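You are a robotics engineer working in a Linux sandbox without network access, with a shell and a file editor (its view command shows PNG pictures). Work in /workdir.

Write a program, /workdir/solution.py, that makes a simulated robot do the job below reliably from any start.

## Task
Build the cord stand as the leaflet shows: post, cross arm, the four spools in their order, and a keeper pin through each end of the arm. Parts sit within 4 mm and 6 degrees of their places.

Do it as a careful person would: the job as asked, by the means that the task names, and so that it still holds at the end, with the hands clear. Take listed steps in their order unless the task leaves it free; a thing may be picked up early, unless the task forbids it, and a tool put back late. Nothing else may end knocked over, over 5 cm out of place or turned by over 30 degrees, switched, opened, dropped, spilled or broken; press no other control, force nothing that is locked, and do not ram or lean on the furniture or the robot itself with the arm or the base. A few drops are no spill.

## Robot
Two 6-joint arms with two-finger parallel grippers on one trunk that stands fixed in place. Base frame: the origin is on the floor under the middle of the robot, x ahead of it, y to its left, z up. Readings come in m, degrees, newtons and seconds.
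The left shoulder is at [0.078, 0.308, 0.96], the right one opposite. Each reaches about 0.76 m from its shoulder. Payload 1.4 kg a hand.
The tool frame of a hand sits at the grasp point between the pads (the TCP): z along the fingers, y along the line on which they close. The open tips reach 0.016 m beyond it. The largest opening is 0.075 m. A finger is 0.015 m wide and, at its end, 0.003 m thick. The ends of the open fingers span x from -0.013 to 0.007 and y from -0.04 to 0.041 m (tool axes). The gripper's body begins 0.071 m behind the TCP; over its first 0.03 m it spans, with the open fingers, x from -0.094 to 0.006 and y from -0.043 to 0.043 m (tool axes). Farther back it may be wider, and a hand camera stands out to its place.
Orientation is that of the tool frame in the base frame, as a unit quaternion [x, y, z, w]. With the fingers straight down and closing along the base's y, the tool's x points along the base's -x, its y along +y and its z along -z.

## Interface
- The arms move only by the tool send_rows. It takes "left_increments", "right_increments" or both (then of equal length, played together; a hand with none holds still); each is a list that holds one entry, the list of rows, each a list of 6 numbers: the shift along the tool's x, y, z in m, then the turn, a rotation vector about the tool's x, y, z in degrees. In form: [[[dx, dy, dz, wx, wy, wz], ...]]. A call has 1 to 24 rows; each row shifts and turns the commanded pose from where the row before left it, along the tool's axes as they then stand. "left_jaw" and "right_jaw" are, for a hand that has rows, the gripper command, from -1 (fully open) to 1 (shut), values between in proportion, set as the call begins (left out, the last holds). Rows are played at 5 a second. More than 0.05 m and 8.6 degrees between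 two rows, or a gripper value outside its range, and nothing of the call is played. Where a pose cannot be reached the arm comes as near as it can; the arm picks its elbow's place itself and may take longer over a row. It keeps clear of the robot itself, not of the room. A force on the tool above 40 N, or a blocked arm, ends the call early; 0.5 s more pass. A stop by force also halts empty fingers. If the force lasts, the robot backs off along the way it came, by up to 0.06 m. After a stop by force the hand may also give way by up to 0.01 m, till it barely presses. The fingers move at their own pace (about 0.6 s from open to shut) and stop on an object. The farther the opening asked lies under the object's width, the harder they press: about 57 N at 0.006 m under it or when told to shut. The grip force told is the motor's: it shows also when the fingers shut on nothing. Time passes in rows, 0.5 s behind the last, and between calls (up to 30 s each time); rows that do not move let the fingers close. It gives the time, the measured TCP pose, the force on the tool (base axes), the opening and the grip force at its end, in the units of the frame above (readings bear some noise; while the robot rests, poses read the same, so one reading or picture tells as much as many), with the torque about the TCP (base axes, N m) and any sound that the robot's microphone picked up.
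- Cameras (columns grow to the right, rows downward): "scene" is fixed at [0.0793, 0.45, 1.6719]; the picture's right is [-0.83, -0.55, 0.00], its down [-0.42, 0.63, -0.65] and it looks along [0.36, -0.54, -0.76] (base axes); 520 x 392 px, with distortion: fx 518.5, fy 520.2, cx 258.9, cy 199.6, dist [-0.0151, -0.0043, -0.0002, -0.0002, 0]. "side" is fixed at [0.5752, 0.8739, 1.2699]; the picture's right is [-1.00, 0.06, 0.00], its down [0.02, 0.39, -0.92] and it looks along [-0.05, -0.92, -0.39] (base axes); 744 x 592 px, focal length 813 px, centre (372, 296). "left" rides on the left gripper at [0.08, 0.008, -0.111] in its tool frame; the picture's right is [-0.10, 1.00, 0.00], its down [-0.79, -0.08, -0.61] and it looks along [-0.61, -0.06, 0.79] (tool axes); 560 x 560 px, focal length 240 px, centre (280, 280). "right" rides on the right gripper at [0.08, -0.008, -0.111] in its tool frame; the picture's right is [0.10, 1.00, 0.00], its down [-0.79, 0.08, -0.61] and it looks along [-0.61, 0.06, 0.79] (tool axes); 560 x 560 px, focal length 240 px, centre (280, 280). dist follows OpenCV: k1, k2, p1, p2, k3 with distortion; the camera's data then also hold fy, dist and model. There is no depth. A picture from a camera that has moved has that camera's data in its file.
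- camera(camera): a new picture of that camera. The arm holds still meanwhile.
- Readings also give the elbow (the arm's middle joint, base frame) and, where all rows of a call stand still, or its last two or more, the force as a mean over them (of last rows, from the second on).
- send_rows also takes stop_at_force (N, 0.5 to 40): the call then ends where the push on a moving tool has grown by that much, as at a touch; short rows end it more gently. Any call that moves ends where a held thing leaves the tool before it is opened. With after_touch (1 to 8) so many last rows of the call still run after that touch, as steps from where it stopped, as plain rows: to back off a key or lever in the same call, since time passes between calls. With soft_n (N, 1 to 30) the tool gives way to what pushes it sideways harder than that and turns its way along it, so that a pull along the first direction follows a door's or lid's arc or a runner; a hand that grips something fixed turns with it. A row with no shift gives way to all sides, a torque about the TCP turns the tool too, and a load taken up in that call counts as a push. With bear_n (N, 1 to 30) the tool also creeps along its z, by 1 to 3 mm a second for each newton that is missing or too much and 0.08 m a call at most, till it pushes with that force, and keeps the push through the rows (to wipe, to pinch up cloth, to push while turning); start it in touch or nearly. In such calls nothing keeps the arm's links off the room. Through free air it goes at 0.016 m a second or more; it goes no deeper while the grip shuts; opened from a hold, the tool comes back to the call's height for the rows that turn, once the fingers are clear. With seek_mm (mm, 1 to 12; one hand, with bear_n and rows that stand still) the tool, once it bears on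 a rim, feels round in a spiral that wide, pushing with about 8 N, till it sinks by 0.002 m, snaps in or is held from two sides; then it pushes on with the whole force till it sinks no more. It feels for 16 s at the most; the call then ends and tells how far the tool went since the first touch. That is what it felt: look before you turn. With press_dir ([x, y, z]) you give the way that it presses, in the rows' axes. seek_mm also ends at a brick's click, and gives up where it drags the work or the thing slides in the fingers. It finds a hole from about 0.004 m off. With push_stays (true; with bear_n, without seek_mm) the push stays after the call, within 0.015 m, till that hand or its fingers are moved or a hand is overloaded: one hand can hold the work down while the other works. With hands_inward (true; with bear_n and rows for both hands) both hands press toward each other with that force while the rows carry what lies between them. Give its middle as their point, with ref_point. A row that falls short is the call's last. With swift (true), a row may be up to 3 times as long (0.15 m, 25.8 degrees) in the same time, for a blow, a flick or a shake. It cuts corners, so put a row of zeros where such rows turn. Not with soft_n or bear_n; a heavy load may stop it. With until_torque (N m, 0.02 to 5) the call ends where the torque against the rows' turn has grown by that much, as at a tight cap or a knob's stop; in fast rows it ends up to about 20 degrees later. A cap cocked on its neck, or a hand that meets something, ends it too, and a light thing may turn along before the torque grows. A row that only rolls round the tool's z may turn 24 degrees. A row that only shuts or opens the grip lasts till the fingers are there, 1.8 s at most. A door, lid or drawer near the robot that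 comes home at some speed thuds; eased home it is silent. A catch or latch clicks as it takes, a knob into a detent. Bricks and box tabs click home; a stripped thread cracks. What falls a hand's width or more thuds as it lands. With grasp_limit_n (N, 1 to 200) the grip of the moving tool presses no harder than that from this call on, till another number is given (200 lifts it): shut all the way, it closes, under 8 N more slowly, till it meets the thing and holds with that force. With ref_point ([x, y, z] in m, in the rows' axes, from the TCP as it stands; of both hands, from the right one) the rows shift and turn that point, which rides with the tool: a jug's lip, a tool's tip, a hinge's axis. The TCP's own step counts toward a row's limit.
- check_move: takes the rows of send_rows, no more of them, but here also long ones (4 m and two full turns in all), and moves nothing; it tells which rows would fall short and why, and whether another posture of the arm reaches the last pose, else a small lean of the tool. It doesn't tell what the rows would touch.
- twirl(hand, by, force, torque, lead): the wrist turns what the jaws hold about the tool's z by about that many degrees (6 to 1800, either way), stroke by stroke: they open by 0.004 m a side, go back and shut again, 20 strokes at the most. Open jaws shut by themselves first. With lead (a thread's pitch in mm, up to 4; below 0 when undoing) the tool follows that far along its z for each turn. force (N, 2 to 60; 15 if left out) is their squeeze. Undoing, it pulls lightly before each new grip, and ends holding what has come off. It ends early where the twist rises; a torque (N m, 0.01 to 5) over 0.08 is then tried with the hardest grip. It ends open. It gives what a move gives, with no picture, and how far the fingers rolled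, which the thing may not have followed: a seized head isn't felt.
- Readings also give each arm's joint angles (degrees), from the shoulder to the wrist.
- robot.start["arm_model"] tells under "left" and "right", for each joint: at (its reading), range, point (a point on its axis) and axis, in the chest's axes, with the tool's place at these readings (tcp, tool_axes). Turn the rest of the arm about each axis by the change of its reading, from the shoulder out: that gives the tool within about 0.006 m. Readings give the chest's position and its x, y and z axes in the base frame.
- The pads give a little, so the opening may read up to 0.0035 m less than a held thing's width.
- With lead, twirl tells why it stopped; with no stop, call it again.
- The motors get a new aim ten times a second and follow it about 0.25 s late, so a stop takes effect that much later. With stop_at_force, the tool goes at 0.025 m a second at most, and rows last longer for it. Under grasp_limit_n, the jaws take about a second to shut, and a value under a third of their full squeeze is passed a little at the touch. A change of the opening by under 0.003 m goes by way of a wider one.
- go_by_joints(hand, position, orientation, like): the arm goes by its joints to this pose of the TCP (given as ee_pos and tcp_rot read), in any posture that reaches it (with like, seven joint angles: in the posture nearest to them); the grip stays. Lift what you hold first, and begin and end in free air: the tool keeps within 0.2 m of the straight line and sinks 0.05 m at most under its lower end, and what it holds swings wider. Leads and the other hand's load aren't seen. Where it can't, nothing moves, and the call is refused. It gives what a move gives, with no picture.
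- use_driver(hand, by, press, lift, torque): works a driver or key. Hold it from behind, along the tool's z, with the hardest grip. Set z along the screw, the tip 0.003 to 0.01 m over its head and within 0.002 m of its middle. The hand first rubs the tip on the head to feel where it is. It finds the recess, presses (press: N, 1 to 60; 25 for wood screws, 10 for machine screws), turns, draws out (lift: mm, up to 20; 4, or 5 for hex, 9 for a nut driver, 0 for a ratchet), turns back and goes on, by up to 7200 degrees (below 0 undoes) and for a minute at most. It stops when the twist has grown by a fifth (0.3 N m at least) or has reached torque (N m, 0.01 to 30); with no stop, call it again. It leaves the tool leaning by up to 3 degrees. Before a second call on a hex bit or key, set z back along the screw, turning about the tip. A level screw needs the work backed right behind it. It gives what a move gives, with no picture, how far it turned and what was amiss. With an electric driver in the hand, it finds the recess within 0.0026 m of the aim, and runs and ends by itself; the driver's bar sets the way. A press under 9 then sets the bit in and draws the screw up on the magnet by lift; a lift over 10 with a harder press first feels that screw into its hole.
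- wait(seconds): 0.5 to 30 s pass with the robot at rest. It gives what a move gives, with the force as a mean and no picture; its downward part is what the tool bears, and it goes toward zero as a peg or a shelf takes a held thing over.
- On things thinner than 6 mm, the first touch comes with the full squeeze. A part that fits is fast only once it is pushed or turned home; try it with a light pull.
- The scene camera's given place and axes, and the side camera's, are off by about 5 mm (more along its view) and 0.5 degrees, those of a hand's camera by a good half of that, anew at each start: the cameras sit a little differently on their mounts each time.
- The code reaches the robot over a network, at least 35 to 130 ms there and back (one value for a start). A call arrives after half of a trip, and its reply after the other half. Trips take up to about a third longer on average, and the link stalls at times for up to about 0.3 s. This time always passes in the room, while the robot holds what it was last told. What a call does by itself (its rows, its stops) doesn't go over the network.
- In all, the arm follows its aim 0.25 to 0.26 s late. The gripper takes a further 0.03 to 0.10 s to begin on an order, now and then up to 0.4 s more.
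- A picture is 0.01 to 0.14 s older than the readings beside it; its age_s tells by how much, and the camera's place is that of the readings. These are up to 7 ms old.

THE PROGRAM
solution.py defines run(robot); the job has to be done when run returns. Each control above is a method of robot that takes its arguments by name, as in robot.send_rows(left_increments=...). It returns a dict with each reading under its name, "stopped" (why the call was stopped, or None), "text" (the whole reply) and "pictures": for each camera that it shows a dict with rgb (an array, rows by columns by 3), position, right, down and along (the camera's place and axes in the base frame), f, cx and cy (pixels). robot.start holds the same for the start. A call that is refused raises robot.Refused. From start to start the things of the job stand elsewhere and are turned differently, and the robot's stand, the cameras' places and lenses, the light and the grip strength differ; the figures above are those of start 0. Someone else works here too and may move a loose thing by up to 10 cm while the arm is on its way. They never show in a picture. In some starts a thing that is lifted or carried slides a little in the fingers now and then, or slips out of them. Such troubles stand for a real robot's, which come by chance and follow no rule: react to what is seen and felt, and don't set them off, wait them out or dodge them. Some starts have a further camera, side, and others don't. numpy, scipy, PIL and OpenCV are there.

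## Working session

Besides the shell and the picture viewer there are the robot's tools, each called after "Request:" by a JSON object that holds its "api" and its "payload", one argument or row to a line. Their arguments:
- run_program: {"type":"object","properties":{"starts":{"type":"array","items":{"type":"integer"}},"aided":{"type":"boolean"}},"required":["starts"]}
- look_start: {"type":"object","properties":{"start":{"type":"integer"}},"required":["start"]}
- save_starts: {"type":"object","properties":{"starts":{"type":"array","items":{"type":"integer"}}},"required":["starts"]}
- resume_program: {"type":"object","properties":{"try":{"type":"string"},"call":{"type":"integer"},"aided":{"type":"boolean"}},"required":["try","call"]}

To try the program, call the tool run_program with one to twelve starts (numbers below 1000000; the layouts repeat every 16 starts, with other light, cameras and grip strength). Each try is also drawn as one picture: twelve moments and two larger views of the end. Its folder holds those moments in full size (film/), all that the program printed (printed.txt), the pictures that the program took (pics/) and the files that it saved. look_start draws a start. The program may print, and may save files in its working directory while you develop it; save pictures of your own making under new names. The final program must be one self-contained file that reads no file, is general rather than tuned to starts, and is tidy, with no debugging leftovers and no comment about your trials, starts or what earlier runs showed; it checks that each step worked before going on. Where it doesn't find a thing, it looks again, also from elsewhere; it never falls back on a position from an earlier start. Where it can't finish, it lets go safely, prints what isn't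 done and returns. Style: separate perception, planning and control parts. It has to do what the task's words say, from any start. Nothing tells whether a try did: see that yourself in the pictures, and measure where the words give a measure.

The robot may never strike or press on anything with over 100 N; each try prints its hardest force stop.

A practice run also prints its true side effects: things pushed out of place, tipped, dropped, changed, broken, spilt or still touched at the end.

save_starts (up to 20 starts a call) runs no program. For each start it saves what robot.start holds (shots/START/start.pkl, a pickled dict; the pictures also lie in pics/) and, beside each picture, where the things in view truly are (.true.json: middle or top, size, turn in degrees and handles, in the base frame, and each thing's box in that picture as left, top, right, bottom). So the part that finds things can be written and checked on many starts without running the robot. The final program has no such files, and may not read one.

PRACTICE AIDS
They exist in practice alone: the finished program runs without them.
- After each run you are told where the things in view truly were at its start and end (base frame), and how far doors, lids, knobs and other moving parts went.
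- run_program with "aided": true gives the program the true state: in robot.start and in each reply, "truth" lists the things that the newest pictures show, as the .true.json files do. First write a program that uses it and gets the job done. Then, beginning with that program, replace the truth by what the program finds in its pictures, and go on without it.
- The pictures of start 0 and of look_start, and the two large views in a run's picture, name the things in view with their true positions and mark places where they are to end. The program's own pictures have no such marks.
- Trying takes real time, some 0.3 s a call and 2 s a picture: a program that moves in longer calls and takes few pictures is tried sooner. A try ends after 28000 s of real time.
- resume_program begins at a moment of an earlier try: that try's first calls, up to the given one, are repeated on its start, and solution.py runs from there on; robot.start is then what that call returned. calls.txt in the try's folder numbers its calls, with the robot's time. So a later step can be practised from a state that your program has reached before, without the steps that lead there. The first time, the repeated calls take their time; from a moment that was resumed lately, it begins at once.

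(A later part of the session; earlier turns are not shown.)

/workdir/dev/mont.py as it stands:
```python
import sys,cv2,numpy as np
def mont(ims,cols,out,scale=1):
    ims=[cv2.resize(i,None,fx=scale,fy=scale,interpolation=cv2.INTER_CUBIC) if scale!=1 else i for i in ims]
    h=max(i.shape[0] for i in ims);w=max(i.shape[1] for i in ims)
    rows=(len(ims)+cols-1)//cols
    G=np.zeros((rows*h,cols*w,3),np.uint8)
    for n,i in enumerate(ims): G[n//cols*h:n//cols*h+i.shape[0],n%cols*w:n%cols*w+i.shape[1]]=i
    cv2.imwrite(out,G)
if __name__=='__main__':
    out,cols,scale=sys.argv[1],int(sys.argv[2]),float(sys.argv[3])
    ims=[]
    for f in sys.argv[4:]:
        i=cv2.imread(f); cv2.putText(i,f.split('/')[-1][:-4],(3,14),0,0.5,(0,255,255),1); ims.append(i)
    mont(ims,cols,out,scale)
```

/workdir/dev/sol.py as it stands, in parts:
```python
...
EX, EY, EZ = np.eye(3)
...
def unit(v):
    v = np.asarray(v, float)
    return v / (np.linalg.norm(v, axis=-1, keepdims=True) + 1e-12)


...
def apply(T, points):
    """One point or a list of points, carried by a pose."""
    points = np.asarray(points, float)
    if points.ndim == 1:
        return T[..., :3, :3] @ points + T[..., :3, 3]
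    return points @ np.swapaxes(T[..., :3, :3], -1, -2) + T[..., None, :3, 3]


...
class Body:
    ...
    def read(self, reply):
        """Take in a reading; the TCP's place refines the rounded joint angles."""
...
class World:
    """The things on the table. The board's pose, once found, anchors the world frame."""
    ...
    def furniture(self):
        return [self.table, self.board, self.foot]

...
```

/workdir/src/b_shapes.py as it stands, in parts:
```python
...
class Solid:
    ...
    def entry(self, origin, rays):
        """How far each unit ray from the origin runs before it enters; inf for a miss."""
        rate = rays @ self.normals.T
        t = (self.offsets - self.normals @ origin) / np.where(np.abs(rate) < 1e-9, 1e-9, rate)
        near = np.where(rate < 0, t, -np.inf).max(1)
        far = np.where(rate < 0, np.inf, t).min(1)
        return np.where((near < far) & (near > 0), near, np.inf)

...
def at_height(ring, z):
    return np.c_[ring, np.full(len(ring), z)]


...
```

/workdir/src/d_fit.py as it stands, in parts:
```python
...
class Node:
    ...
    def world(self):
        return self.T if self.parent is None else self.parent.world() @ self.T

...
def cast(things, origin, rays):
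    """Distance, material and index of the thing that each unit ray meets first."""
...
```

```bash
cd /workdir; cat src/d_fit.py src/e_world.py
```

```text
# ----------------------------------------------------------------------------
# Fitting shapes to pictures
# ----------------------------------------------------------------------------

class Node:
    """A rigid frame placed relative to a parent, with the covariance of that placement."""

    def __init__(self, T, parent=None, shape=None, cov=None):
        self.T, self.parent, self.shape, self.cov = T, parent, shape, cov

    def world(self):
        return self.T if self.parent is None else self.parent.world() @ self.T

    def chain(self):
        return [self] + ([] if self.parent is None else self.parent.chain())

    def hang_on(self, parent):
        """Change the parent and stay in place."""
        T = self.world()
        self.parent, self.T = parent, T if parent is None else inv(parent.world()) @ T


def cast(things, origin, rays):
    """Distance, material and index of the thing that each unit ray meets first."""
    depth = np.full(len(rays), np.inf)
    stuff = np.full(len(rays), ANY)
    owner = np.full(len(rays), -1)
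    for index, thing in enumerate(things):
        T = thing.world()
        eye = apply(inv(T), origin)
        to = apply(T, thing.shape.centre) - origin
        near = np.flatnonzero(to @ to - (rays @ to) ** 2 < thing.shape.radius ** 2)
        local = rays[near] @ T[:3, :3]
        for solid in thing.shape.solids if len(near) else ():
            to = solid.centre - eye
            some = np.flatnonzero(to @ to - (local @ to) ** 2 < solid.radius ** 2)
            if len(some):
                t = solid.entry(eye, local[some])
                nearer = t < depth[near[some]]
                hit = near[some[nearer]]
                depth[hit], stuff[hit], owner[hit] = t[nearer], solid.stuff, index
    return depth, stuff, owner


def sample(image, pixels):
    """Bilinear samples of an image at a 2-d array of pixels."""
    pixels = pixels.astype(np.float32)
    return cv2.remap(image, pixels[..., 0], pixels[..., 1], cv2.INTER_LINEAR, borderMode=cv2.BORDER_REPLICATE)


class View:
    """A picture, the node that carries its camera, and the robot's pieces as they then stood."""

    COARSE = 3

    def __init__(self, picture, eye, robot):
        self.eye, self.robot = eye, robot
        self.f = picture["f"]
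        self.centre = np.array([picture["cx"], picture["cy"]]) - 0.5
        rgb = picture["rgb"].astype(np.float32)
        if "dist" in picture:
            lens = np.array([[self.f, 0, self.centre[0]], [0, picture["fy"], self.centre[1]], [0, 0, 1]])
            square = lens.copy()
            square[1, 1] = self.f
            maps = cv2.initUndistortRectifyMap(lens, np.array(picture["dist"], float), None, square,
                                               rgb.shape[1::-1], cv2.CV_32FC1)
            rgb = cv2.remap(rgb, *maps, cv2.INTER_LINEAR, borderMode=cv2.BORDER_REPLICATE)
        self.rgb = rgb
        self.size = np.array(rgb.shape[1::-1])
        log = np.log(cv2.GaussianBlur(rgb, (0, 0), 0.6) + 10)
        self.tones = np.dstack([log.mean(2), log[..., 0] - log[..., 1], log[..., 2] - log[..., 1]])

    def project(self, points):
        """Pixels and depths of world points."""
        T = self.eye.world()
        local = (points - T[:3, 3]) @ T[:3, :3]
        return self.centre + self.f * local[..., :2] / np.maximum(local[..., 2:], 1e-3), local[..., 2]

    def rays(self, pixels):
        """The camera's place and the unit rays through pixels, in the world."""
        T = self.eye.world()
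        flat = (pixels - self.centre) / self.f
        return T[:3, 3], unit(np.concatenate([flat, np.ones_like(flat[..., :1])], -1) @ T[:3, :3].T)

    def inside(self, pixels, border=3):
        return ((pixels >= border) & (pixels <= self.size - 1 - border)).all(-1)

    def expect(self, things):
        """Per pixel: how far off the nearest of these things and of the robot is, and its material."""
        step = self.COARSE
        grid = np.dstack(np.meshgrid(*[np.arange(step // 2, n + step, step) for n in self.size]))
        depth, stuff, _ = cast(things + self.robot, *self.rays(grid.reshape(-1, 2)))
        return [a.reshape(grid.shape[:2]).repeat(step, 0).repeat(step, 1)[:self.size[1], :self.size[0]]
                for a in (depth, stuff)]

    def balance(self, stuff):
        """Take the light's colour and strength out, by where the table and the board are expected."""
        casts, counts = [], []
        for known in (TABLE, BOARD):
            tones = self.tones[::4, ::4][stuff[::4, ::4] == known]
            tones = tones[colour_odds(tones, known) > colour_odds(tones, TABLE + BOARD - known)]
            tones = tones[norm(tones[:, 1:] - usual_tone(known)[1:]) < 0.33]
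            if len(tones) > 30:
                casts.append(np.median(tones, 0) - usual_tone(known))
                counts.append(min(len(tones), 600))
        if casts:
            self.tones -= np.average(casts, 0, counts).astype(np.float32)


class Edges:
    """The edge samples of one thing that a view should show, and where it does show them."""

    def __init__(self, view, thing, scene):
        self.view, self.thing = view, thing
        shape, T = thing.shape, thing.world()
        origin = view.eye.world()[:3, 3]
        sight = unit(apply(inv(T), origin) - shape.points)
        facing1, facing2 = (sight * shape.face1).sum(1), (sight * shape.face2).sum(1)
        keep = ((facing1 > 0) != (facing2 > 0)) | (shape.sharp & (facing1 > 0) & (facing2 > 0))
        keep &= ~shape.marked | (facing1 > 0.25)
        index = np.flatnonzero(keep)
        pixels, depth = view.project(apply(T, shape.points[index]))
        seen = view.inside(pixels) & (depth > 0.03)
        index, pixels = index[seen], pixels[seen]
        points = shape.points[index]
        along = view.project(apply(T, points + 1e-4 * shape.tangents[index]))[0] - pixels
        outward = view.project(apply(T, points + 1e-4 * shape.out[index]))[0] - pixels
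        span = norm(along) * shape.lengths[index] / 1e-4
        normals = unit(along[:, ::-1] * [1, -1])
        normals *= np.where((normals * outward).sum(1) < 0, -1, 1)[:, None]
        rays = view.rays(np.vstack([pixels, pixels - 1.2 * normals, pixels + 2.5 * normals]))[1]
        reach, stuff, owner = (a.reshape(3, -1) for a in cast(scene + view.robot, origin, rays))
        distance = norm(apply(T, points) - origin)
        own, marked = shape.stuff[index], shape.marked[index]
        good = (reach[0] > distance - 1.5 * MM) & (marked | (stuff[2] != own))
        good &= marked | (reach[2] > distance - 4 * MM) & (reach[1] > distance - 20 * MM)
        good &= ~marked | (owner[2] == owner[0]) | (reach[2] > distance)
        self.index, self.points, self.normals = index[good], points[good], normals[good]
        self.inner, self.outer = own[good], stuff[2][good]
        self.weights = np.minimum(span[good], 8) / 8
        self.found = pixels[good]
        self.trust = np.zeros(len(self.index))

    def residuals(self):
        pixels = self.view.project(apply(self.thing.world(), self.points))[0]
        return ((self.found - pixels) * self.normals).sum(1)

    def jacobian(self, free):
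        """Motion of the samples across their edges, in pixels per nudge of each free node."""
        eye = self.view.eye.world()
        points = apply(self.thing.world(), self.points)
        local = apply(inv(eye), points)
        z = local[:, 2:]
        pull = np.c_[self.normals, -(self.normals * local[:, :2]).sum(1, keepdims=True) / z]
        pull = (self.view.f / z * pull) @ eye[:3, :3].T
        J = np.zeros((len(points), 6 * len(free)))
        for i, node in enumerate(free):
            sign = (node in self.thing.chain()) - (node in self.view.eye.chain())
            if sign:
                T = node.world()
                J[:, 6 * i:6 * i + 3] = sign * pull @ T[:3, :3]
                J[:, 6 * i + 3:6 * i + 6] = sign * np.cross(points - T[:3, 3], pull) @ T[:3, :3]
        return J

    def search(self, sigmas):
        """Look across each edge, about as far as its place is uncertain, for the colour step."""
        if not len(self.points):
            return
        view, rows = self.view, np.arange(len(self.points))
        pixels = view.project(apply(self.thing.world(), self.points))[0]
        reach = int(np.clip(2.5 * np.percentile(sigmas, 90), 3, 24)) + 3
        steps = np.arange(-2 * reach, 2 * reach + 1) / 2
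        lines = pixels[:, None] + steps[:, None] * self.normals[:, None]
        side = self.normals[:, None, ::-1] * [1, -1]
        colour = (sample(view.rgb, lines - side) + sample(view.rgb, lines) + sample(view.rgb, lines + side)) / 3
        slope = np.zeros(colour.shape[:2])
        slope[:, 2:-2] = norm(colour[:, 4:] - colour[:, :-4] + colour[:, 3:-1] - colour[:, 1:-3])
        contrast = slope / (colour.mean(2) + 40)
        tones, match = sample(view.tones, lines), np.zeros_like(slope)
        for stuff in np.union1d(self.inner, self.outer):
            sign = (self.inner == stuff).astype(int) - (self.outer == stuff)
            some = np.flatnonzero(sign)
            match[some] += sign[some, None] * colour_odds(tones[some], stuff)
        match = np.tanh(match / 2)
        step = np.zeros_like(slope)
        step[:, 5:-5] = (match[:, :-10] + match[:, 2:-8] - match[:, 8:-2] - match[:, 10:]) / 4
        peak = np.zeros(slope.shape, bool)
        peak[:, 5:-5] = (slope[:, 5:-5] >= slope[:, 4:-6]) & (slope[:, 5:-5] > slope[:, 6:-4])
        plain = ((self.inner == STEEL) | (self.outer == STEEL))[:, None]
        merit = np.clip(np.where(plain, 0.4 + 0.6 * step, 0.05 + step), 0, 1) * np.clip(contrast / 0.3, 0, 1)
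        score = peak * merit * np.exp(-0.5 * (steps / (1.0 + 1.5 * sigmas[:, None])) ** 2)
        best = np.clip(score.argmax(1), 1, len(steps) - 2)
        before, at, after = slope[rows, best - 1], slope[rows, best], slope[rows, best + 1]
        offset = steps[best] + np.clip(0.25 * (after - before) / (2 * at - before - after + 1e-6), -0.25, 0.25)
        self.found = pixels + offset[:, None] * self.normals
        self.trust = np.where(score[rows, best] > 0.01, merit[rows, best], 0) * view.inside(self.found, 1)


def support(sets, *things):
    """Share of the things' expected outline that was found in its place, and its length in pixels."""
    sets = [edges for edges in sets if edges.thing in things]
    total = sum(edges.weights.sum() for edges in sets)
    agree = sum(edges.weights @ ((np.abs(edges.residuals()) < 1.0) & (edges.trust > 0.2)) for edges in sets)
    return (agree / total if total else 0.0), 8 * total


EDGE_NOISE = 0.6


def fit(views, things, scene, free, rounds=5, head_start=None):
    """Move the free nodes until the things' outlines meet the views; the nodes' covariances are priors.

    head_start is a better guess for the first node, with its covariance. Returns the edges as
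    last matched, and the covariance of each free node after the fit.
    """
    means = [node.T.copy() for node in free]
    prior = block_diag(*[np.linalg.inv(node.cov) for node in free])
    doubt = block_diag(*[node.cov for node in free])
    if head_start is not None:
        free[0].T = head_start[0]
        doubt[:6, :6] = np.linalg.inv(prior[:6, :6] + np.linalg.inv(head_start[1]))
    sets, information = [], prior
    for _ in range(rounds):
        sets = [Edges(view, thing, scene) for view in views for thing in things]
        J = np.vstack([edges.jacobian(free) for edges in sets])
        sigmas = np.sqrt(((J @ doubt) * J).sum(1))
        for edges, part in zip(sets, np.split(sigmas, np.cumsum([len(e.points) for e in sets])[:-1])):
            edges.search(part)
        weights = np.concatenate([edges.weights * edges.trust for edges in sets]) / EDGE_NOISE ** 2
        for scale in (1.0, 0.5, 0.25, 0.12):
            residuals = np.concatenate([edges.residuals() for edges in sets])
            w = weights / (1 + (residuals / (0.5 + scale * sigmas)) ** 2) ** 2
            information = prior + J.T @ (J * w[:, None])
            back = np.concatenate([gap(node.T, mean) for node, mean in zip(free, means)])
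            x = np.linalg.solve(information, J.T @ (w * residuals) + prior @ back)
            for node, part in zip(free, x.reshape(-1, 6)):
                node.T = nudge(node.T, part)
        doubt = 0.2 * doubt + np.linalg.inv(information)
    after = np.linalg.inv(information)
    return sets, [after[6 * i:6 * i + 6, 6 * i:6 * i + 6] for i in range(len(free))]


def climb(score, mean, cov, rounds=6, count=200):
    """Random search that narrows down on the best-scoring vector; returns it and its score."""
    random, best = np.random.default_rng(1), mean
    for _ in range(rounds):
        trials = np.vstack([best, random.multivariate_normal(mean, cov, count, method="eigh")])
        scores = score(trials)
        elite = trials[np.argsort(-scores)[:count // 10]]
        best, mean, cov = elite[0], elite.mean(0), 0.15 * cov + np.cov(elite.T)
    return best, scores.max()


# ----------------------------------------------------------------------------
# What is known: the robot's own body, and the things on the table
# ----------------------------------------------------------------------------

class Calibration:
    """A Kalman filter for the difference between an arm's motors and its true joints and tool."""

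    BASE, TIP, OFFSET, SAG, PLAY, LOCAL = (slice(k, k + 6) for k in range(0, 36, 6))
    LOCAL_SIGMA = np.array([0.06, 0.06, 0.08, 0.14, 0.12, 0.12]) * DEG

    def __init__(self, chain):
        self.chain = chain
        self.x = np.zeros(36)
        self.x[self.PLAY] = -0.12 * DEG
        self.P = block_diag(spread(12, 12, 12, 0.4, 0.5, 0.5), spread(0.7, 0.7, 0.7, 0.3, 0.3, 0.3),
                            np.diag((np.array([1.0, 1.0, 1.0, 3.0, 3.0, 2.5]) * DEG) ** 2),
                            np.diag((np.array([0.01, 0.1, 0.15, 0.7, 0.8, 0.5]) * DEG) ** 2),
                            np.eye(6) * (0.1 * DEG) ** 2, np.diag(self.LOCAL_SIGMA ** 2))

    def bend(self, torque, slack):
        """True joint angles less motor angles."""
        x = self.x
        return x[self.OFFSET] + x[self.SAG] * torque + x[self.PLAY] * slack + x[self.LOCAL]

    def base(self):
        return nudge(pose(p=self.chain.base), self.x[self.BASE]) @ pose(p=-self.chain.base)

    def frames(self, q):
        """True poses of the links and the tool at true joint angles."""
        base = self.base()
        *links, tool = (base @ T for T in self.chain.frames(q))
        return [*links, nudge(tool, self.x[self.TIP])]

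    def fk(self, q):
        return self.frames(q)[3]

    def ik(self, T):
        return self.chain.ik(inv(self.base()) @ T @ inv(nudge(np.eye(4), self.x[self.TIP])))

    def margin(self, q):
        return np.minimum(self.chain.margin(q), self.chain.margin(q - self.x[self.OFFSET]))

    def sensitivity(self, q, torque, slack):
        """The tool's motion, in its own axes, per unit of each unknown."""
        tool = self.chain.fk(q)
        joints = block_diag(tool[:3, :3].T, tool[:3, :3].T) @ self.chain.jacobian(q)
        return np.hstack([adjoint(inv(tool) @ pose(p=self.chain.base)), np.eye(6),
                          joints, joints * torque, joints * slack, joints])

    def travel(self, angle):
        """What was learned only for the last posture fades as the joints move away from it."""
        keep = np.ones(36)
        keep[self.LOCAL] = np.exp(-angle / (25 * DEG))
        self.x *= keep
        self.P *= np.outer(keep, keep)
        self.P[self.LOCAL, self.LOCAL] += np.diag((1 - keep[self.LOCAL] ** 2) * self.LOCAL_SIGMA ** 2)

    def absorb(self, H, before, after, change):
        """Take in a fit that moved the tool by change and shrank its covariance from before to after."""
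        gain = self.P @ H.T @ np.linalg.inv(before)
        self.x += gain @ change
        self.P -= gain @ (before - after) @ gain.T


class Body:
    """One arm as it truly stands: joints, tool, fingers, camera and what it holds."""

    READING_NOISE = spread(0.15, 0.15, 0.15, 0.04, 0.04, 0.04)
    GEAR_PLAY = 0.15 * DEG

    def __init__(self, start, side):
        self.side = side
        self.chain = Chain(start, side)
        self.model = Calibration(self.chain)
        self.mount, self.mount_cov = MOUNTS[side], spread(2, 2, 3.5, 0.25, 0.25, 0.25)
        self.mount_pictures, self.held = 0, None
        self.motors, self.slack = None, np.zeros(6)
        self.read(start)

    def read(self, reply):
        """Take in a reading; the TCP's place refines the rounded joint angles."""
        motors = np.array(reply[self.side + "_joint angles"])[REAL_JOINTS] * DEG
        J = self.chain.jacobian(motors)[:3]
        miss = np.array(reply[self.side + "_ee_pos"]) - self.chain.fk(motors)[:3, 3]
        motors += J.T @ np.linalg.solve(J @ J.T + 0.12 ** 2 * np.eye(3), miss)
        if self.motors is not None:
            change = motors - self.motors
            self.slack = np.clip(self.slack + change * (np.abs(change) > 0.11 * DEG) / self.GEAR_PLAY, -1, 1)
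            self.model.travel(np.maximum(np.abs(change) - 0.11 * DEG, 0).sum())
        self.motors, self.opening = motors, reply[self.side + "_grip_width"]
        self.force = np.array(reply[self.side + "_wrist_force"])
        self.place()

    def load_torque(self, q):
        """Torque of the held part's weight about each joint."""
        if self.held is None:
            return np.zeros(6)
        return -9.81 * self.held.kind.mass * self.chain.jacobian(q, apply(self.held.T, self.held.shape.centre))[2]

    def torque(self, q):
        return self.chain.weight_torque(q) + self.load_torque(q)

    def place(self):
        """Make new nodes for the present posture; earlier views keep the old ones."""
        torque = self.torque(self.motors)
        self.q = self.motors + self.model.bend(torque, self.slack)
        self.H = self.model.sensitivity(self.q, torque, self.slack)
        *links, tool = self.model.frames(self.q)
        self.tool = Node(tool, cov=self.H @ self.model.P @ self.H.T + self.READING_NOISE)
        self.eye = Node(self.mount, self.tool, cov=self.mount_cov)
        self.fingers = [Node(shift(y=k * self.opening / 2), self.tool, FINGER_SHAPES[k]) for k in (1, -1)]
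        self.links = [Node(T, None, shape) for T, shape in zip(links, LINKS)]
        self.palm, self.camera = Node(np.eye(4), self.tool, PALM), Node(np.eye(4), self.tool, CAMERA)
        if self.held is not None:
            self.held.parent = self.tool

    def pieces(self):
        return self.fingers + self.links + [self.palm, self.camera]


class Rest:
    """A way in which a part can lie, and the patch by which it then shows from above."""

    def __init__(self, R, anchor, sway, height, length, width, stuffs):
        self.T = pose(R) @ pose(p=-np.array(anchor) * MM)
        self.sway = np.array(sway) * DEG
        self.height, self.length, self.width, self.stuffs = height * MM, length * MM, width * MM, stuffs


class Kind:
    """A sort of part: its shape, mass, the turns that leave it the same, and the ways it lies."""

    def __init__(self, name, shape, mass, twins, rests):
        self.name, self.shape, self.mass, self.twins, self.rests = name, shape, mass, twins, rests
        self.round = len(twins) > 4


class Part(Node):
    """A part of the kit. It is lost (place unknown), loose, held or built in."""

    def __init__(self, name, kind):
        super().__init__(np.eye(4), None, kind.shape, None)
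        self.name, self.kind, self.state = name, kind, "lost"

    def centre(self):
        return apply(self.world(), self.shape.centre)


ON_SIDE = spin(1, np.pi / 2)
AROUND = turn(2, np.arange(0, 360, 10))


def post_kind():
    return Kind("post", post_shape(), 0.04, turn(2, [0, 90, 180, 270]),
                [Rest(ON_SIDE, (0, 0, 62), (4, 4), 14, 100, 16, [WOOD]),
                 Rest(np.eye(3), (0, 0, 62), (0.3, 0.3), 62, 16, 16, [WOOD])])


def arm_kind():
    rests = [Rest(spin(0, roll * DEG), (0, 0, ROD_HEIGHT), (4, 12), height, 236, 8, [STEEL, WOOD])
             for roll, height in ((0, 26), (90, 17), (180, 11))]
    return Kind("arm", arm_shape(), 0.12, turn(2, [0, 180]), rests)


def spool_kind(colour):
    stuffs = [colour, colour + CORD]
    return Kind("spool", spool_shape(colour), 0.04, np.vstack([AROUND, AROUND @ turn(0, 180)]),
                [Rest(ON_SIDE, ORIGIN, (9, 0.1), 24, 34, 34, stuffs),
                 Rest(np.eye(3), ORIGIN, (5, 5), 20, 34, 34, stuffs)])


def pin_kind():
    return Kind("pin", pin_shape(), 0.005, AROUND,
                [Rest(ON_SIDE, ORIGIN, (5, 0.1), 6.4, 9, 9, [YELLOW]),
                 Rest(np.eye(3), ORIGIN, (1, 1), PIN_TIP, 9, 9, [YELLOW]),
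                 Rest(spin(0, np.pi), ORIGIN, (1, 1), HEAD_HALF, 9, 9, [YELLOW])])


class World:
    """The things on the table. The board's pose, once found, anchors the world frame."""

    CELL = 2 * MM
    AREA = np.array([[-0.28, -0.64], [0.30, 0.64]])

    def __init__(self):
        self.board = Node(np.eye(4), None, board_shape())
        self.table = Node(np.eye(4), self.board, table_shape())
        self.foot = Node(pose(p=np.array(FOOT_ON_BOARD) * MM), self.board, foot_shape(),
                         spread(2, 2, 0.05, 0.02, 0.02, 1))
        self.post, self.arm = Part("post", post_kind()), Part("cross arm", arm_kind())
        self.spools = [Part(name + " spool", spool_kind(colour)) for name, colour
                       in (("red", RED), ("black", BLACK), ("blue", BLUE), ("green", GREEN))]
        pin = pin_kind()
        self.pins = [Part("keeper pin", pin), Part("keeper pin", pin)]
        self.parts = [self.post, self.arm, *self.spools, *self.pins]
        self.cells = np.dstack(np.meshgrid(*[np.arange(a, b, self.CELL) for a, b in self.AREA.T], indexing="ij"))
        self.chart()

    def chart(self):
        """Map the height and material of whatever a part can lie on, in the board's frame."""
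        far, T = 1000.0, self.board.world()
        rays = unit(at_height(self.cells.reshape(-1, 2), -far)) @ T[:3, :3].T
        depth, stuff, _ = cast(self.furniture(), apply(T, far * EZ), rays)
        self.heights = (far + depth * (rays @ T[:3, 2])).reshape(self.cells.shape[:2])
        self.stuffs = stuff.reshape(self.cells.shape[:2])

    def ground(self, points):
        """Height of the surface under world points."""
        T = self.board.T
        index = np.round((((points - T[:3, 3]) @ T[:3, :2]) - self.AREA[0]) / self.CELL).astype(int)
        index = np.clip(index, 0, np.array(self.heights.shape) - 1)
        return T[2, 3] + self.heights[index[..., 0], index[..., 1]]

    def set_down(self, T, shape):
        """The poses T, raised or lowered until the shape just touches the surface."""
        points = apply(T, shape.probes)
        return moved(T, (self.ground(points) - points[..., 2]).max(-1)[..., None] * EZ)

    def furniture(self):
        return [self.table, self.board, self.foot]

    def with_state(self, *states):
        return [part for part in self.parts if part.state in states]

    def things(self, *but):
        """Everything whose place is known."""
        return self.furniture() + [part for part in self.with_state("loose", "held", "built") if part not in but]

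    def sockets(self, part):
        """Poses in which the board holds such a part upright."""
        places = {"post": [HOLDER_ON_BOARD], "pin": [(-75.1, y, PIN_TIP + 1) for y in (-225.2, -280.2)]}
        return [self.board.T @ pose(p=np.array(p) * MM) for p in places.get(part.kind.name, ())]
```

```bash
cd /workdir; cat src/f_eyes.py dev/t_start.py dev/draw.py dev/build.py
```

```text
# ----------------------------------------------------------------------------
# Looking: the board, the hands' true places, and the parts
# ----------------------------------------------------------------------------

def lookup(image, pixels, outside):
    """Nearest-pixel values of an image."""
    index = np.round(np.clip(pixels, -2, 9999)).astype(int)
    within = (index >= 0).all(-1) & (index < image.shape[1::-1]).all(-1)
    return np.where(within, image[index[..., 1] * within, index[..., 0] * within], outside)


class Evidence:
    """How much better each pixel of a view suits a part than what is known to be there."""

    def __init__(self, view, things):
        self.view = view
        self.depth, stuff = view.expect(things)
        self.usual = np.zeros(stuff.shape, np.float32)
        for known in np.unique(stuff):
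            self.usual[stuff == known] = colour_odds(view.tones[stuff == known], known)
        self.plain = cv2.morphologyEx(stuff.astype(np.uint8), cv2.MORPH_GRADIENT, np.ones((3, 3))) == 0
        self.floor = np.maximum(colour_odds(view.tones, TABLE), colour_odds(view.tones, BOARD)) > -1
        self._gains = {}

    def gain(self, stuff):
        if stuff not in self._gains:
            odds = colour_odds(self.view.tones, stuff) - self.usual
            self._gains[stuff] = (np.tanh(odds / 2) * self.plain).astype(np.float32)
        return self._gains[stuff]

    def visible(self, points):
        """Pixels of world points, their distances, and which of them nothing known hides."""
        pixels, depth = self.view.project(points)
        distance = norm(points - self.view.eye.world()[:3, 3])
        return pixels, distance, (depth > 0.03) & (lookup(self.depth, pixels, 0) > distance - 4 * MM)

    def vote(self, shape, T):
        """For each pose of a shape: the gain over its visible skin, and that skin's size in pixels."""
        points = apply(T, shape.skin)
        pixels, distance, seen = self.visible(points)
        normals = shape.skin_normals @ np.swapaxes(T[..., :3, :3], -1, -2)
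        facing = ((self.view.eye.world()[:3, 3] - points) * normals).sum(-1) / distance
        area = seen * np.maximum(facing, 0) * shape.skin_area * (self.view.f / distance) ** 2
        gains = np.zeros(area.shape)
        for stuff in np.unique(shape.skin_stuff):
            some = shape.skin_stuff == stuff
            gains[..., some] = lookup(self.gain(stuff), pixels[..., some, :], 0)
        return (gains * area).sum(-1), area.sum(-1)


class Finder:
    """Searches a set of views for parts whose place is not known."""

    def __init__(self, world, views):
        self.world, self.views = world, views
        self.evidence = [Evidence(view, world.things()) for view in views]

    def _from_above(self, height, image_of):
        """An image of every view, laid on the map at a height and averaged; and the number of views."""
        world = self.world
        level = np.minimum(world.heights, 0)[::2, ::2, None] + height
        points = apply(world.board.T, np.dstack([world.cells[::2, ::2], level]))
        total, count = np.zeros(level.shape[:2], np.float32), np.zeros(level.shape[:2], np.float32)
        for evidence in self.evidence:
            pixels, distance, seen = evidence.visible(points)
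            weight = seen * np.minimum(evidence.view.f / distance / 600, 1)
            total += weight * lookup(image_of(evidence), pixels, 0)
            count += weight
        return total / (count + 0.2), points

    def _candidates(self, rest, near):
        """Places and headings (x, y, yaw) at which the map shows the patch of a part lying so."""
        cell = 2 * self.world.CELL
        gain, points = self._from_above(rest.height, lambda e: np.max([e.gain(s) for s in rest.stuffs], 0))
        surround = cv2.blur(self._from_above(0, lambda e: e.floor)[0], (25, 25))
        gain = gain - 0.5 * np.maximum(cv2.blur(gain, (25, 25)), 0) - 2 * np.maximum(0.3 - surround, 0)
        reach = int(rest.length / cell / 2) + 2
        offsets = np.dstack(np.mgrid[-reach:reach + 1, -reach:reach + 1]) * cell
        yaws = np.arange(0, 180, 3 if rest.length > 2 * rest.width else 180) * DEG
        responses = []
        for yaw in yaws:
            along = np.abs(offsets @ spin(2, yaw)[:2, :2])
            kernel = np.clip((np.array([rest.length, rest.width]) / 2 - along) / cell + 0.5, 0, 1).prod(2)
            responses.append(cv2.filter2D(gain.astype(np.float32), -1, kernel / kernel.sum()))
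        best, heading = np.max(responses, 0), yaws[np.argmax(responses, 0)]
        if near is not None:
            best[norm(points[..., :2] - near[0][:2]) > near[1]] = -1
        found = []
        while len(found) < 3 and best.max() > 0.08:
            at = np.unravel_index(best.argmax(), best.shape)
            found.append((*points[at][:2], heading[at] + np.arctan2(*self.world.board.T[1::-1, 0])))
            best[norm(points[..., :2] - points[at][:2]) < max(0.02, rest.length / 3)] = -1
        return found

    def merit(self, shape, T):
        """The mean gain over the shape's skin; a pose that shows little of it counts for less."""
        votes = [evidence.vote(shape, T) for evidence in self.evidence]
        return sum(gain / np.sqrt(area + 20) for gain, area in votes)

    def _settle(self, part, rest, x, y, yaw):
        """The resting pose near a candidate that best explains the colours."""
        def poses(v):
            R = spin(2, v[:, 2]) @ spin(1, v[:, 3]) @ spin(0, v[:, 4])
            return self.world.set_down(pose(R, at_height(v[:, :2], 0)) @ rest.T, part.shape)

        def score(v):
            return self.merit(part.shape, poses(v)) - 0.15 * ((v[:, 3:] / rest.sway) ** 2).sum(1)

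        long = rest.length > 2 * rest.width
        yaws = yaw + np.arange(0, 360, 180 if long else 15) * DEG
        first = np.array([(x, y, a, 0, 0) for a in yaws])
        sigmas = np.r_[5 * MM, 5 * MM, (2 if long else 20) * DEG, rest.sway]
        best, merit = climb(score, first[score(first).argmax()], np.diag(sigmas ** 2), 5, 80)
        return merit, poses(best[None])[0]

    def find(self, part, near=None):
        """Look for one part, anywhere or within near = (point, radius). True if it was found."""
        world = self.world
        guesses = [(self.merit(part.shape, T) + 5, T) for T in world.sockets(part)
                   if near is None or norm(T[:2, 3] - near[0][:2]) < near[1]]
        sockets = list(guesses)
        guesses = [self._settle(part, rest, *at) for rest in part.kind.rests for at in self._candidates(rest, near)]
        guesses = sockets + sorted(guesses, key=lambda guess: -guess[0])[:4]
        others, results = world.things(part), []
        for merit, T in guesses:
            trial = Node(T, None, part.shape, loose_doubt(part.kind, T, 2.5, 5))
            sets, _ = fit(self.views, [trial], others + [trial], [trial], 4)
            share, length = support(sets, trial)
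            votes = np.sum([evidence.vote(part.shape, trial.T) for evidence in self.evidence], 0)
            colour = votes[0] / (votes[1] + 10)
            room = min(thing.shape.distance(apply(inv(thing.world()) @ trial.T, part.shape.probes)).min()
                       for thing in others if not (thing is world.board and any(T is S for _, S in sockets)))
            results.append((share + 0.5 * colour, share, colour, length, room, merit, trial.T))
            self.log.append((part.name, *results[-1]))
        results = [r for r in results if r[1] > 0.5 and r[2] > 0.05 and r[3] > 25 and r[4] > -5 * MM]
        if not results:
            return False
        part.T, part.parent, part.state = max(results, key=lambda r: r[0])[-1], None, "loose"
        self.evidence = [Evidence(view, world.things()) for view in self.views]
        return True

    log = []


def loose_doubt(kind, T, mm, degrees):
    """Covariance for a part that lies at about T: its height is known better than its place."""
    R = T[:3, :3]
    doubt = block_diag(R.T, R.T) @ spread(mm, mm, mm / 2.5, degrees, degrees, degrees) @ block_diag(R, R)
    if kind.round:
        doubt[5, :], doubt[:, 5], doubt[5, 5] = 0, 0, (0.05 * DEG) ** 2
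    to_centre = adjoint(pose(p=kind.shape.centre))
    return to_centre @ doubt @ to_centre.T


class Eyes:
    """Takes pictures and keeps the world and the bodies true to them."""

    def __init__(self, robot, world, bodies):
        self.robot, self.world, self.bodies = robot, world, bodies
        self.fixed = {}
        for name in ("scene", "side"):
            picture = robot.start["pictures"].get(name)
            if picture is not None:
                axes = np.column_stack([picture["right"], picture["down"], picture["along"]])
                self.fixed[name] = Node(pose(Rotation.from_matrix(axes).as_matrix(), picture["position"]),
                                        cov=spread(8, 8, 14, 0.7, 0.7, 0.7))

    def _take(self, name):
        picture = self.robot.camera(camera=name)["pictures"][name]
        own = self.bodies.get(name)
        pieces = [piece for body in self.bodies.values() if body is not own for piece in body.pieces()]
        if own is None:
            return View(picture, self.fixed[name], pieces)
        return View(picture, own.eye, pieces + own.fingers + [own.palm])

    def _blueness(self, view, blur):
        """+1 where a view shows the board, -1 where it doesn't, 0 where the robot is in the way."""
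        free = cv2.erode((view.expect([])[1] == ANY).astype(np.uint8), np.ones((9, 9)))
        blue = np.tanh(6 * (view.tones[..., 2] - view.tones[..., 1] - 0.18))
        return cv2.GaussianBlur(blue * free, (0, 0), blur)

    def _board_pattern(self):
        """Points on and around the board, in its frame, with +1 for those that are blue."""
        world = self.world
        points = np.dstack([world.cells, world.heights])[::5, ::5].reshape(-1, 3)
        signs = np.where(world.stuffs[::5, ::5].ravel() == BOARD, 1.0, -1.0)
        near = (np.abs(points[:, :2]) < (np.array(BOARD_HALF) + 45) * MM).all(1)
        return points[near], signs[near]

    def find_board(self, hand_views=()):
        """Place the board, and with it the world, by the fixed cameras. True if it shows."""
        views = [self._take(name) for name in self.fixed] + list(hand_views)
        maps = [self._blueness(view, 2) for view in views]
        points, signs = self._board_pattern()

        def poses(v):
            return pose(spin(2, v[:, 3]), v[:, :3])

        def score(v):
            placed = apply(poses(v), points)
            agree = sum(lookup(image, view.project(placed)[0], 0) @ signs for view, image in zip(views, maps))
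            return agree - 8 * ((v[:, 2] - 0.75) / 0.015) ** 2

        cov = np.diag(np.array([0.08, 0.12, 0.01, 6 * DEG]) ** 2)
        best, agreement = climb(score, np.array([0.47, 0, 0.75, 0]), cov, 9)
        if agreement < 0.25 * len(points):
            return False
        self.world.board.T = poses(best[None])[0]
        for view in views[:len(self.fixed)]:
            self._register(view, view.eye, True)
        return True

    def _align(self, view, node):
        """Bring a camera whose place is known only roughly near enough for the edges to be found."""
        points, signs = self._board_pattern()
        points = apply(self.world.board.T, points)
        first, eye_in_node = node.T, inv(node.world()) @ view.eye.world()
        depth = view.project(points)[1]
        weights = signs * np.clip(view.f / np.maximum(depth, 0.1) / 600, 0, 1.5) * (depth > 0.05)
        image, precision = self._blueness(view, 2), np.linalg.inv(node.cov)

        def score(x):
            local = apply(inv(nudge(first, x) @ eye_in_node), points)
            pixels = view.centre + view.f * local[..., :2] / np.maximum(local[..., 2:], 1e-3)
            return lookup(image, pixels, 0) @ weights - 2 * ((x @ precision) * x).sum(1)

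        return nudge(first, climb(score, np.zeros(6), 1.5 * node.cov, 8)[0])

    def _register(self, view, node, rough):
        """Fit a camera's node to the board and the stand. Returns its covariance then, or None."""
        world = self.world
        landmarks = [world.board, world.foot] + world.with_state("built")
        first, foot, cov = node.T, world.foot.T, node.cov
        tones = view.tones.copy()
        for attempt in range(rough, 3):
            node.T, node.cov, world.foot.T, view.tones = first, cov * (1, 1, 9)[attempt], foot, tones.copy()
            guess = self._align(view, node) if attempt else first
            node.T = guess
            view.balance(view.expect(world.things())[1])
            node.T = first
            sets, (after, foot_after) = fit([view], landmarks, world.things(), [node, world.foot], 5,
                                            (guess, spread(5, 5, 5, 1, 1, 1)) if attempt else None)
            view.share, view.length = support(sets, *landmarks)
            view.sets = sets
            if view.share > 0.6 or view.length < 60:
                world.foot.cov = foot_after + spread(0.1, 0.1, 0.001, 0.001, 0.001, 0.05)
                node.cov = after + spread(0.1, 0.1, 0.1, 0.01, 0.01, 0.01)
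                return np.linalg.inv(np.linalg.inv(after) + np.linalg.inv(cov) * (attempt == 2) * 8 / 9)
        node.T, node.cov, world.foot.T = first, cov, foot
        return None

    def _fit_mount(self, view, body):
        """The fingers' outline tells how the camera sits on the hand."""
        sets, (cov,) = fit([view], body.fingers, [], [body.eye], 4)
        if support(sets, *body.fingers)[0] > 0.6:
            body.mount, body.mount_cov = body.eye.T, cov + spread(0.2, 0.2, 0.2, 0.02, 0.02, 0.02)
            body.mount_pictures += 1
        body.eye.T = body.mount

    def look(self, name):
        """A new picture, with its camera placed by what it shows."""
        view = self._take(name)
        body = self.bodies.get(name)
        if body is None:
            self._register(view, view.eye, False)
            return view
        if body.mount_pictures < 3 and body.held is None and body.opening > 0.07:
            self._fit_mount(view, body)
        tool, predicted, before = body.tool, body.tool.T, body.tool.cov
        after = self._register(view, tool, np.trace(before[3:, 3:]) > (1.2 * DEG) ** 2)
        if after is not None:
            body.model.absorb(body.H, before, after, gap(predicted, tool.T))
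            body.q = body.model.ik(tool.T)
        return view
import sys,pickle,time,json,glob; sys.path.insert(0,'dev')
from sol import *
from mont import mont
from draw import draw
np.set_printoptions(precision=2,suppress=True,linewidth=200)
def truth(n):
    d={}
    for f in glob.glob(f'shots/{n%16}/pics/*.true.json')+glob.glob(f'shots/{n}/pics/*.true.json'):
        for t in json.load(open(f))['things']: d[(t['name'],tuple(t['centre']))]=t
    return list(d.values())
class Still:
    def __init__(s,n): s.start=pickle.load(open(f'shots/{n}/start.pkl','rb'))
    def camera(s,camera): return s.start
def one(n,verbose=True):
    t0=time.time(); robot=Still(n); W=World(); B={h:Body(robot.start,h) for h in SIDES}; E=Eyes(robot,W,B)
    T=truth(n); foot=[t for t in T if 'foot' in t['name']][0]['centre']; bt=np.array([foot[0]+.04,foot[1],.749])
    ok=E.find_board(); print(n,ok,gap(pose(p=bt),W.board.T)/POSE_UNITS,round(time.time()-t0,1),end=' ')
    V=[E.look(c) for c in robot.start['pictures']]
    print([(round(float(v.share),2),int(v.length)) for v in V],round(time.time()-t0,1))
    Finder.log.clear(); F=Finder(W,V)
    for p in W.parts:
        t1=time.time(); ok=F.find(p); key={'post':'post','cross arm':'cross','keeper pin':'pin'}.get(p.name,p.name.split()[0])
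        c=apply(inv(W.board.T),p.centre())+bt; tt=[t for t in T if key in t['name']]
        if tt:
            t=min(tt,key=lambda t:norm(c-t['centre'])); e=(c-t['centre'])*1000
        if verbose and (not ok or not tt or norm(e)>4): print('   ',p.name,ok,e if tt else None,round(time.time()-t1,1),[np.array(l[2:7]) for l in Finder.log if l[0]==p.name])
    print('    time',round(time.time()-t0,1))
    return W,B,E,V
if __name__=='__main__':
    ims=[]
    for n in map(int,sys.argv[1:]):
        W,B,E,V=one(n)
        for v in V:
            sets=[Edges(v,t,W.things()) for t in W.things()]
            for e in sets: e.search(np.ones(len(e.points)))
            ims.append(cv2.resize(draw(v,sets),(900,int(900*v.size[1]/v.size[0])),interpolation=cv2.INTER_AREA)[:680])
    mont(ims[:8],2 if len(ims)<5 else 4,'v/a.png',1 if len(ims)<5 else .55)
import cv2,numpy as np
from sol import apply
def draw(view,sets,scale=2,box=None):
    im=cv2.resize(np.uint8(np.clip(view.rgb,0,255))[...,::-1],None,fx=scale,fy=scale,interpolation=cv2.INTER_CUBIC).copy()
    for e in sets:
        if e.view is not view or not len(e.points): continue
        p=view.project(apply(e.thing.world(),e.points))[0]; r=e.residuals()
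        for a,b,t,x in zip(p,e.found,e.trust,r):
            a=np.int32(((a+.5)*scale-.5)*16); b=np.int32(((b+.5)*scale-.5)*16)
            col=(0,255,0) if t>.2 and abs(x)<1 else (0,0,255) if t>.2 else (255,0,255)
            if t>.2 and abs(x)>=1: cv2.line(im,a,b,col,1,cv2.LINE_AA,4)
            cv2.circle(im,a,12,col,-1,cv2.LINE_AA,4)
    if box is not None:
        x,y,r=box; im=cv2.copyMakeBorder(im,*[r*scale]*4,0); x=int(np.clip(x,0,view.size[0]));y=int(np.clip(y,0,view.size[1])); im=im[y*scale:(y+2*r)*scale,x*scale:(x+2*r)*scale]
    return im
import glob,sys,os
ROOT=os.path.dirname(os.path.dirname(os.path.abspath(__file__)))
def source(upto='z'): return ''.join(open(f).read() for f in sorted(glob.glob(ROOT+'/src/*.py')) if os.path.basename(f)[0]<=upto)
if __name__=='__main__':
    s=source(); open(ROOT+'/dev/sol.py','w').write(s)
    open(ROOT+'/solution.py','w').write(s+''.join('\n\n'+open(f).read() for f in sys.argv[1:]))
```

```bash
cd /workdir; python - <<'E'
import re
p='src/f_eyes.py'; s=open(p).read(); s=s.replace('range(rough, 3)','range(int(rough), 3)'); open(p,'w').write(s)
p='src/e_world.py'; s=open(p).read()
s=s.replace('''        far, T = 1000.0, self.board.world()
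        rays = unit(at_height(self.cells.reshape(-1, 2), -far)) @ T[:3, :3].T
        depth, stuff, _ = cast(self.furniture(), apply(T, far * EZ), rays)
''','''        far, T = 50.0, self.board.world()
        rays = unit(at_height(self.cells.reshape(-1, 2), -far)) @ T[:3, :3].T
        depth, stuff, _ = cast(self.furniture(), apply(T, far * EZ), rays)
''')
open(p,'w').write(s)
p='src/d_fit.py'; s=open(p).read()
s=s.replace("np.where(np.abs(rate) < 1e-9, 1e-9, rate)","np.where(np.abs(rate) < 1e-9, 1e-9, rate)")
open(p,'w').write(s)
p='src/b_shapes.py'; s=open(p).read()
s=s.replace('''        rate = rays @ self.normals.T
        t = (self.offsets - self.normals @ origin) / np.where(np.abs(rate) < 1e-9, 1e-9, rate)
''','''        rate = rays @ self.normals.T
        rate[np.abs(rate) < 1e-9] = 1e-9
        t = (self.offsets - self.normals @ origin) / rate
''')
open(p,'w').write(s)
E
python dev/build.py; python - <<'E'
import sys; sys.path.insert(0,'dev')
from sol import *
W=World(); print(np.isfinite(W.heights).all(), W.heights.min(), W.heights.max())
E
python dev/t_start.py 1
```

```text
True -0.009000000000000341 0.03629999999999711
1 True [ 7.01 -2.29 -0.39  0.    0.   -0.  ] 2.0 [(0.94, 1711), (0.96, 1934), (0.91, 1453), (0.87, 1225)] 3.0
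    cross arm False [-534.01  274.28 -748.36] 2.9 [array([   0.11,    0.26, 1526.12,   -0.  ,   27.62]), array([   0.11,    0.22, 1428.15,    0.  ,   25.26]), array([   0.08,    0.16, 1526.32,    0.  ,   20.48]), array([   0.09,    0.24, 1197.93,    0.02,   18.83])]
    time 15.3
```

View /workdir/start0/pics/000_scene.png

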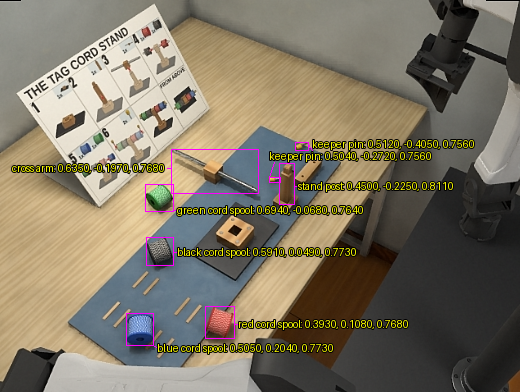

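View /workdir/v/a.png

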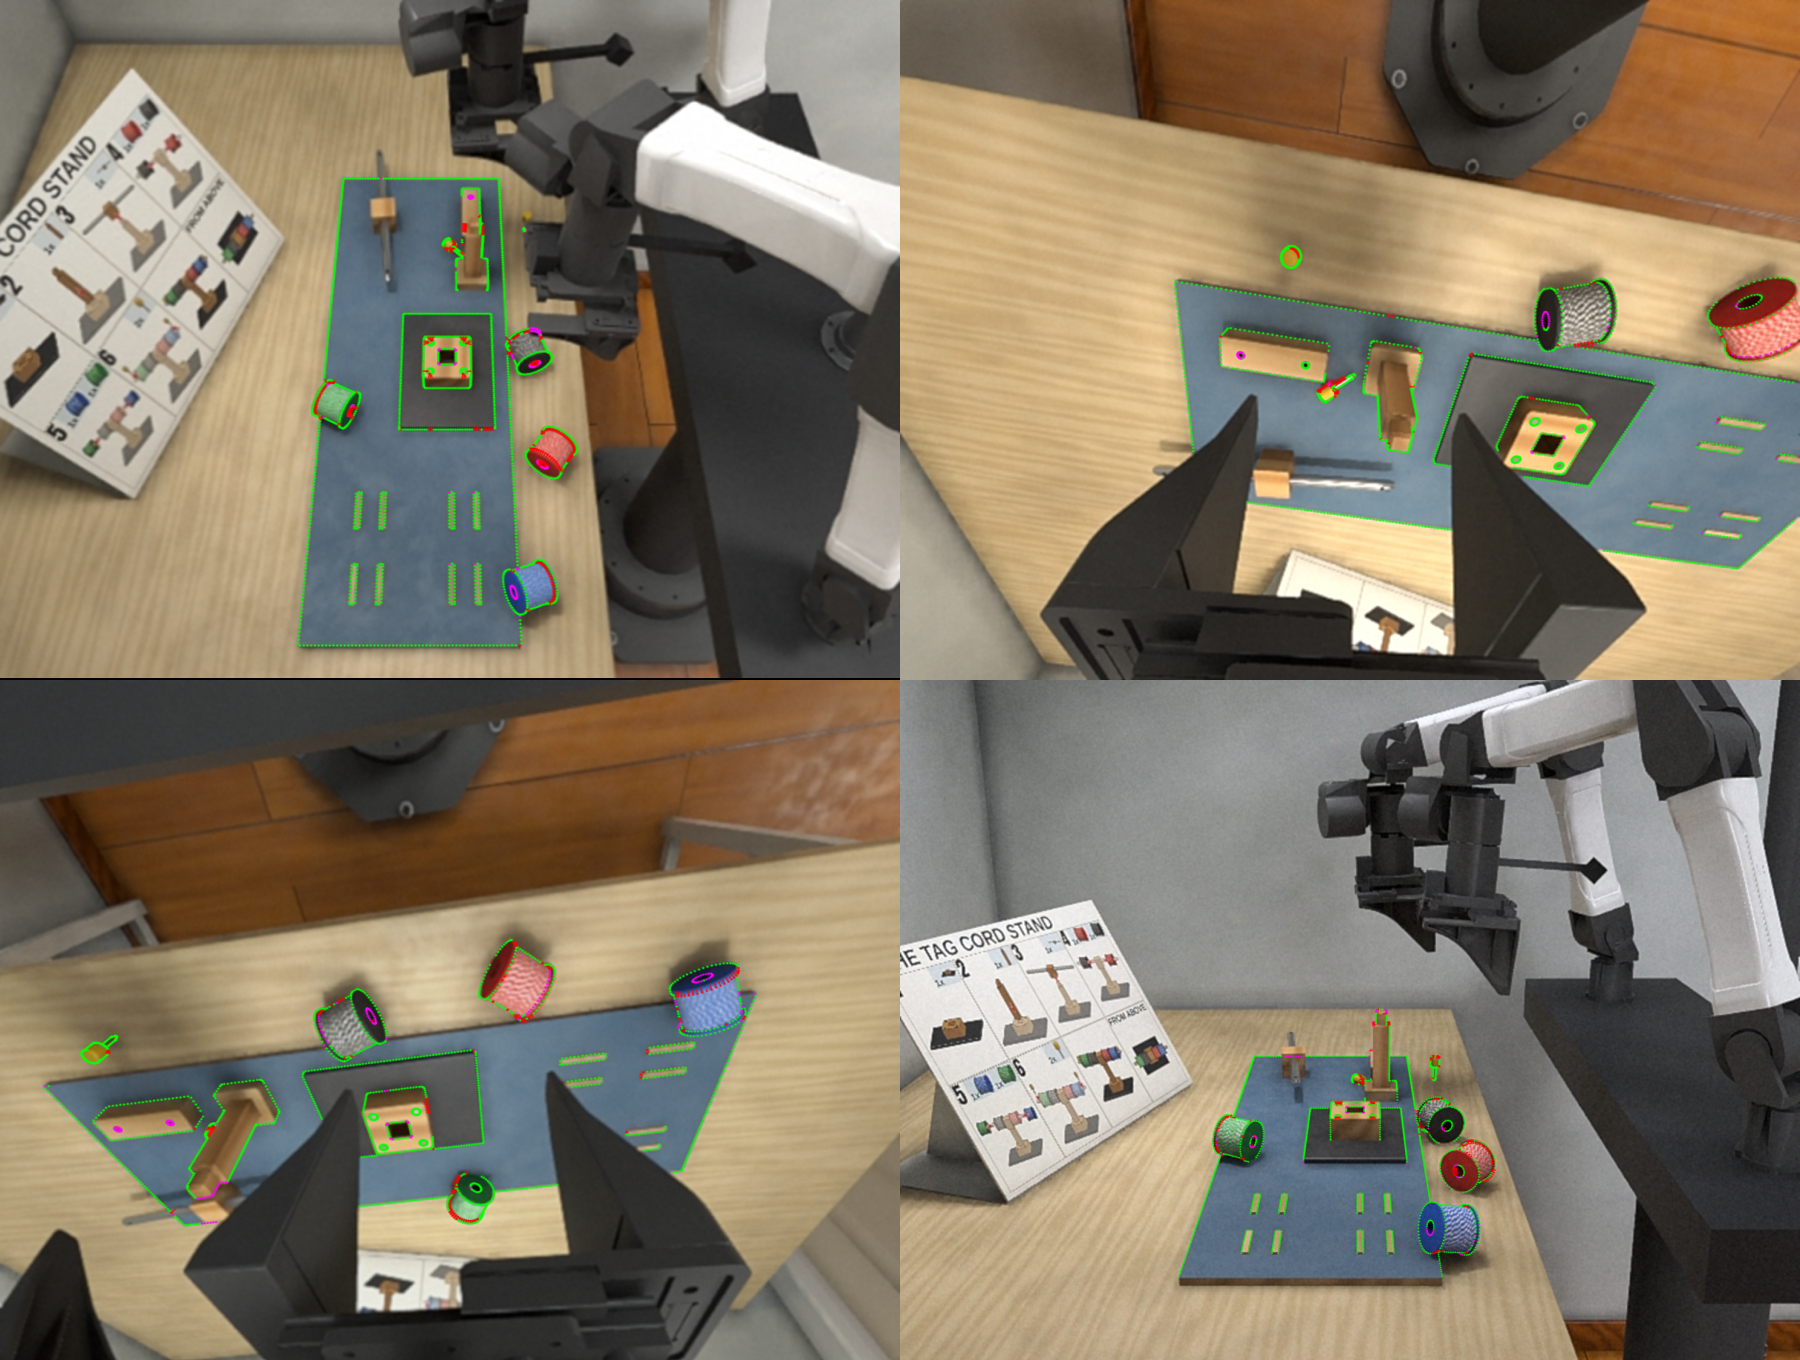

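Request:
{"api": "save_starts", "payload": {
  "starts": [16,17,18,19,20,21,22,23,24,25,26,27,28,29,30,31]
}}

```text
shots/16: start.pkl, pics/000_scene.true.json, pics/000_right.true.json, pics/000_left.true.json, pics/000_side.true.json
shots/17: start.pkl, pics/000_scene.true.json, pics/000_right.true.json, pics/000_left.true.json, pics/000_side.true.json
shots/18: start.pkl, pics/000_scene.true.json, pics/000_right.true.json, pics/000_left.true.json, pics/000_side.true.json
shots/19: start.pkl, pics/000_scene.true.json, pics/000_right.true.json, pics/000_left.true.json, pics/000_side.true.json
shots/20: start.pkl, pics/000_scene.true.json, pics/000_right.true.json, pics/000_left.true.json, pics/000_side.true.json
shots/21: start.pkl, pics/000_scene.true.json, pics/000_right.true.json, pics/000_left.true.json, pics/000_side.true.json
shots/22: start.pkl, pics/000_scene.true.json, pics/000_right.true.json, pics/000_left.true.json, pics/000_side.true.json
shots/23: start.pkl, pics/000_scene.true.json, pics/000_right.true.json, pics/000_left.true.json, pics/000_side.true.json
shots/24: start.pkl, pics/000_scene.true.json, pics/000_right.true.json, pics/000_left.true.json, pics/000_side.true.json
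shots/25: start.pkl, pics/000_scene.true.json, pics/000_right.true.json, pics/000_left.true.json, pics/000_side.true.json
shots/26: start.pkl, pics/000_scene.true.json, pics/000_right.true.json, pics/000_left.true.json, pics/000_side.true.json
shots/27: start.pkl, pics/000_scene.true.json, pics/000_right.true.json, pics/000_left.true.json, pics/000_side.true.json
shots/28: start.pkl, pics/000_scene.true.json, pics/000_right.true.json, pics/000_left.true.json, pics/000_side.true.json
shots/29: start.pkl, pics/000_scene.true.json, pics/000_right.true.json, pics/000_left.true.json, pics/000_side.true.json
shots/30: start.pkl, pics/000_scene.true.json, pics/000_right.true.json, pics/000_left.true.json, pics/000_side.true.json
shots/31: start.pkl, pics/000_scene.true.json, pics/000_right.true.json, pics/000_left.true.json, pics/000_side.true.json
```

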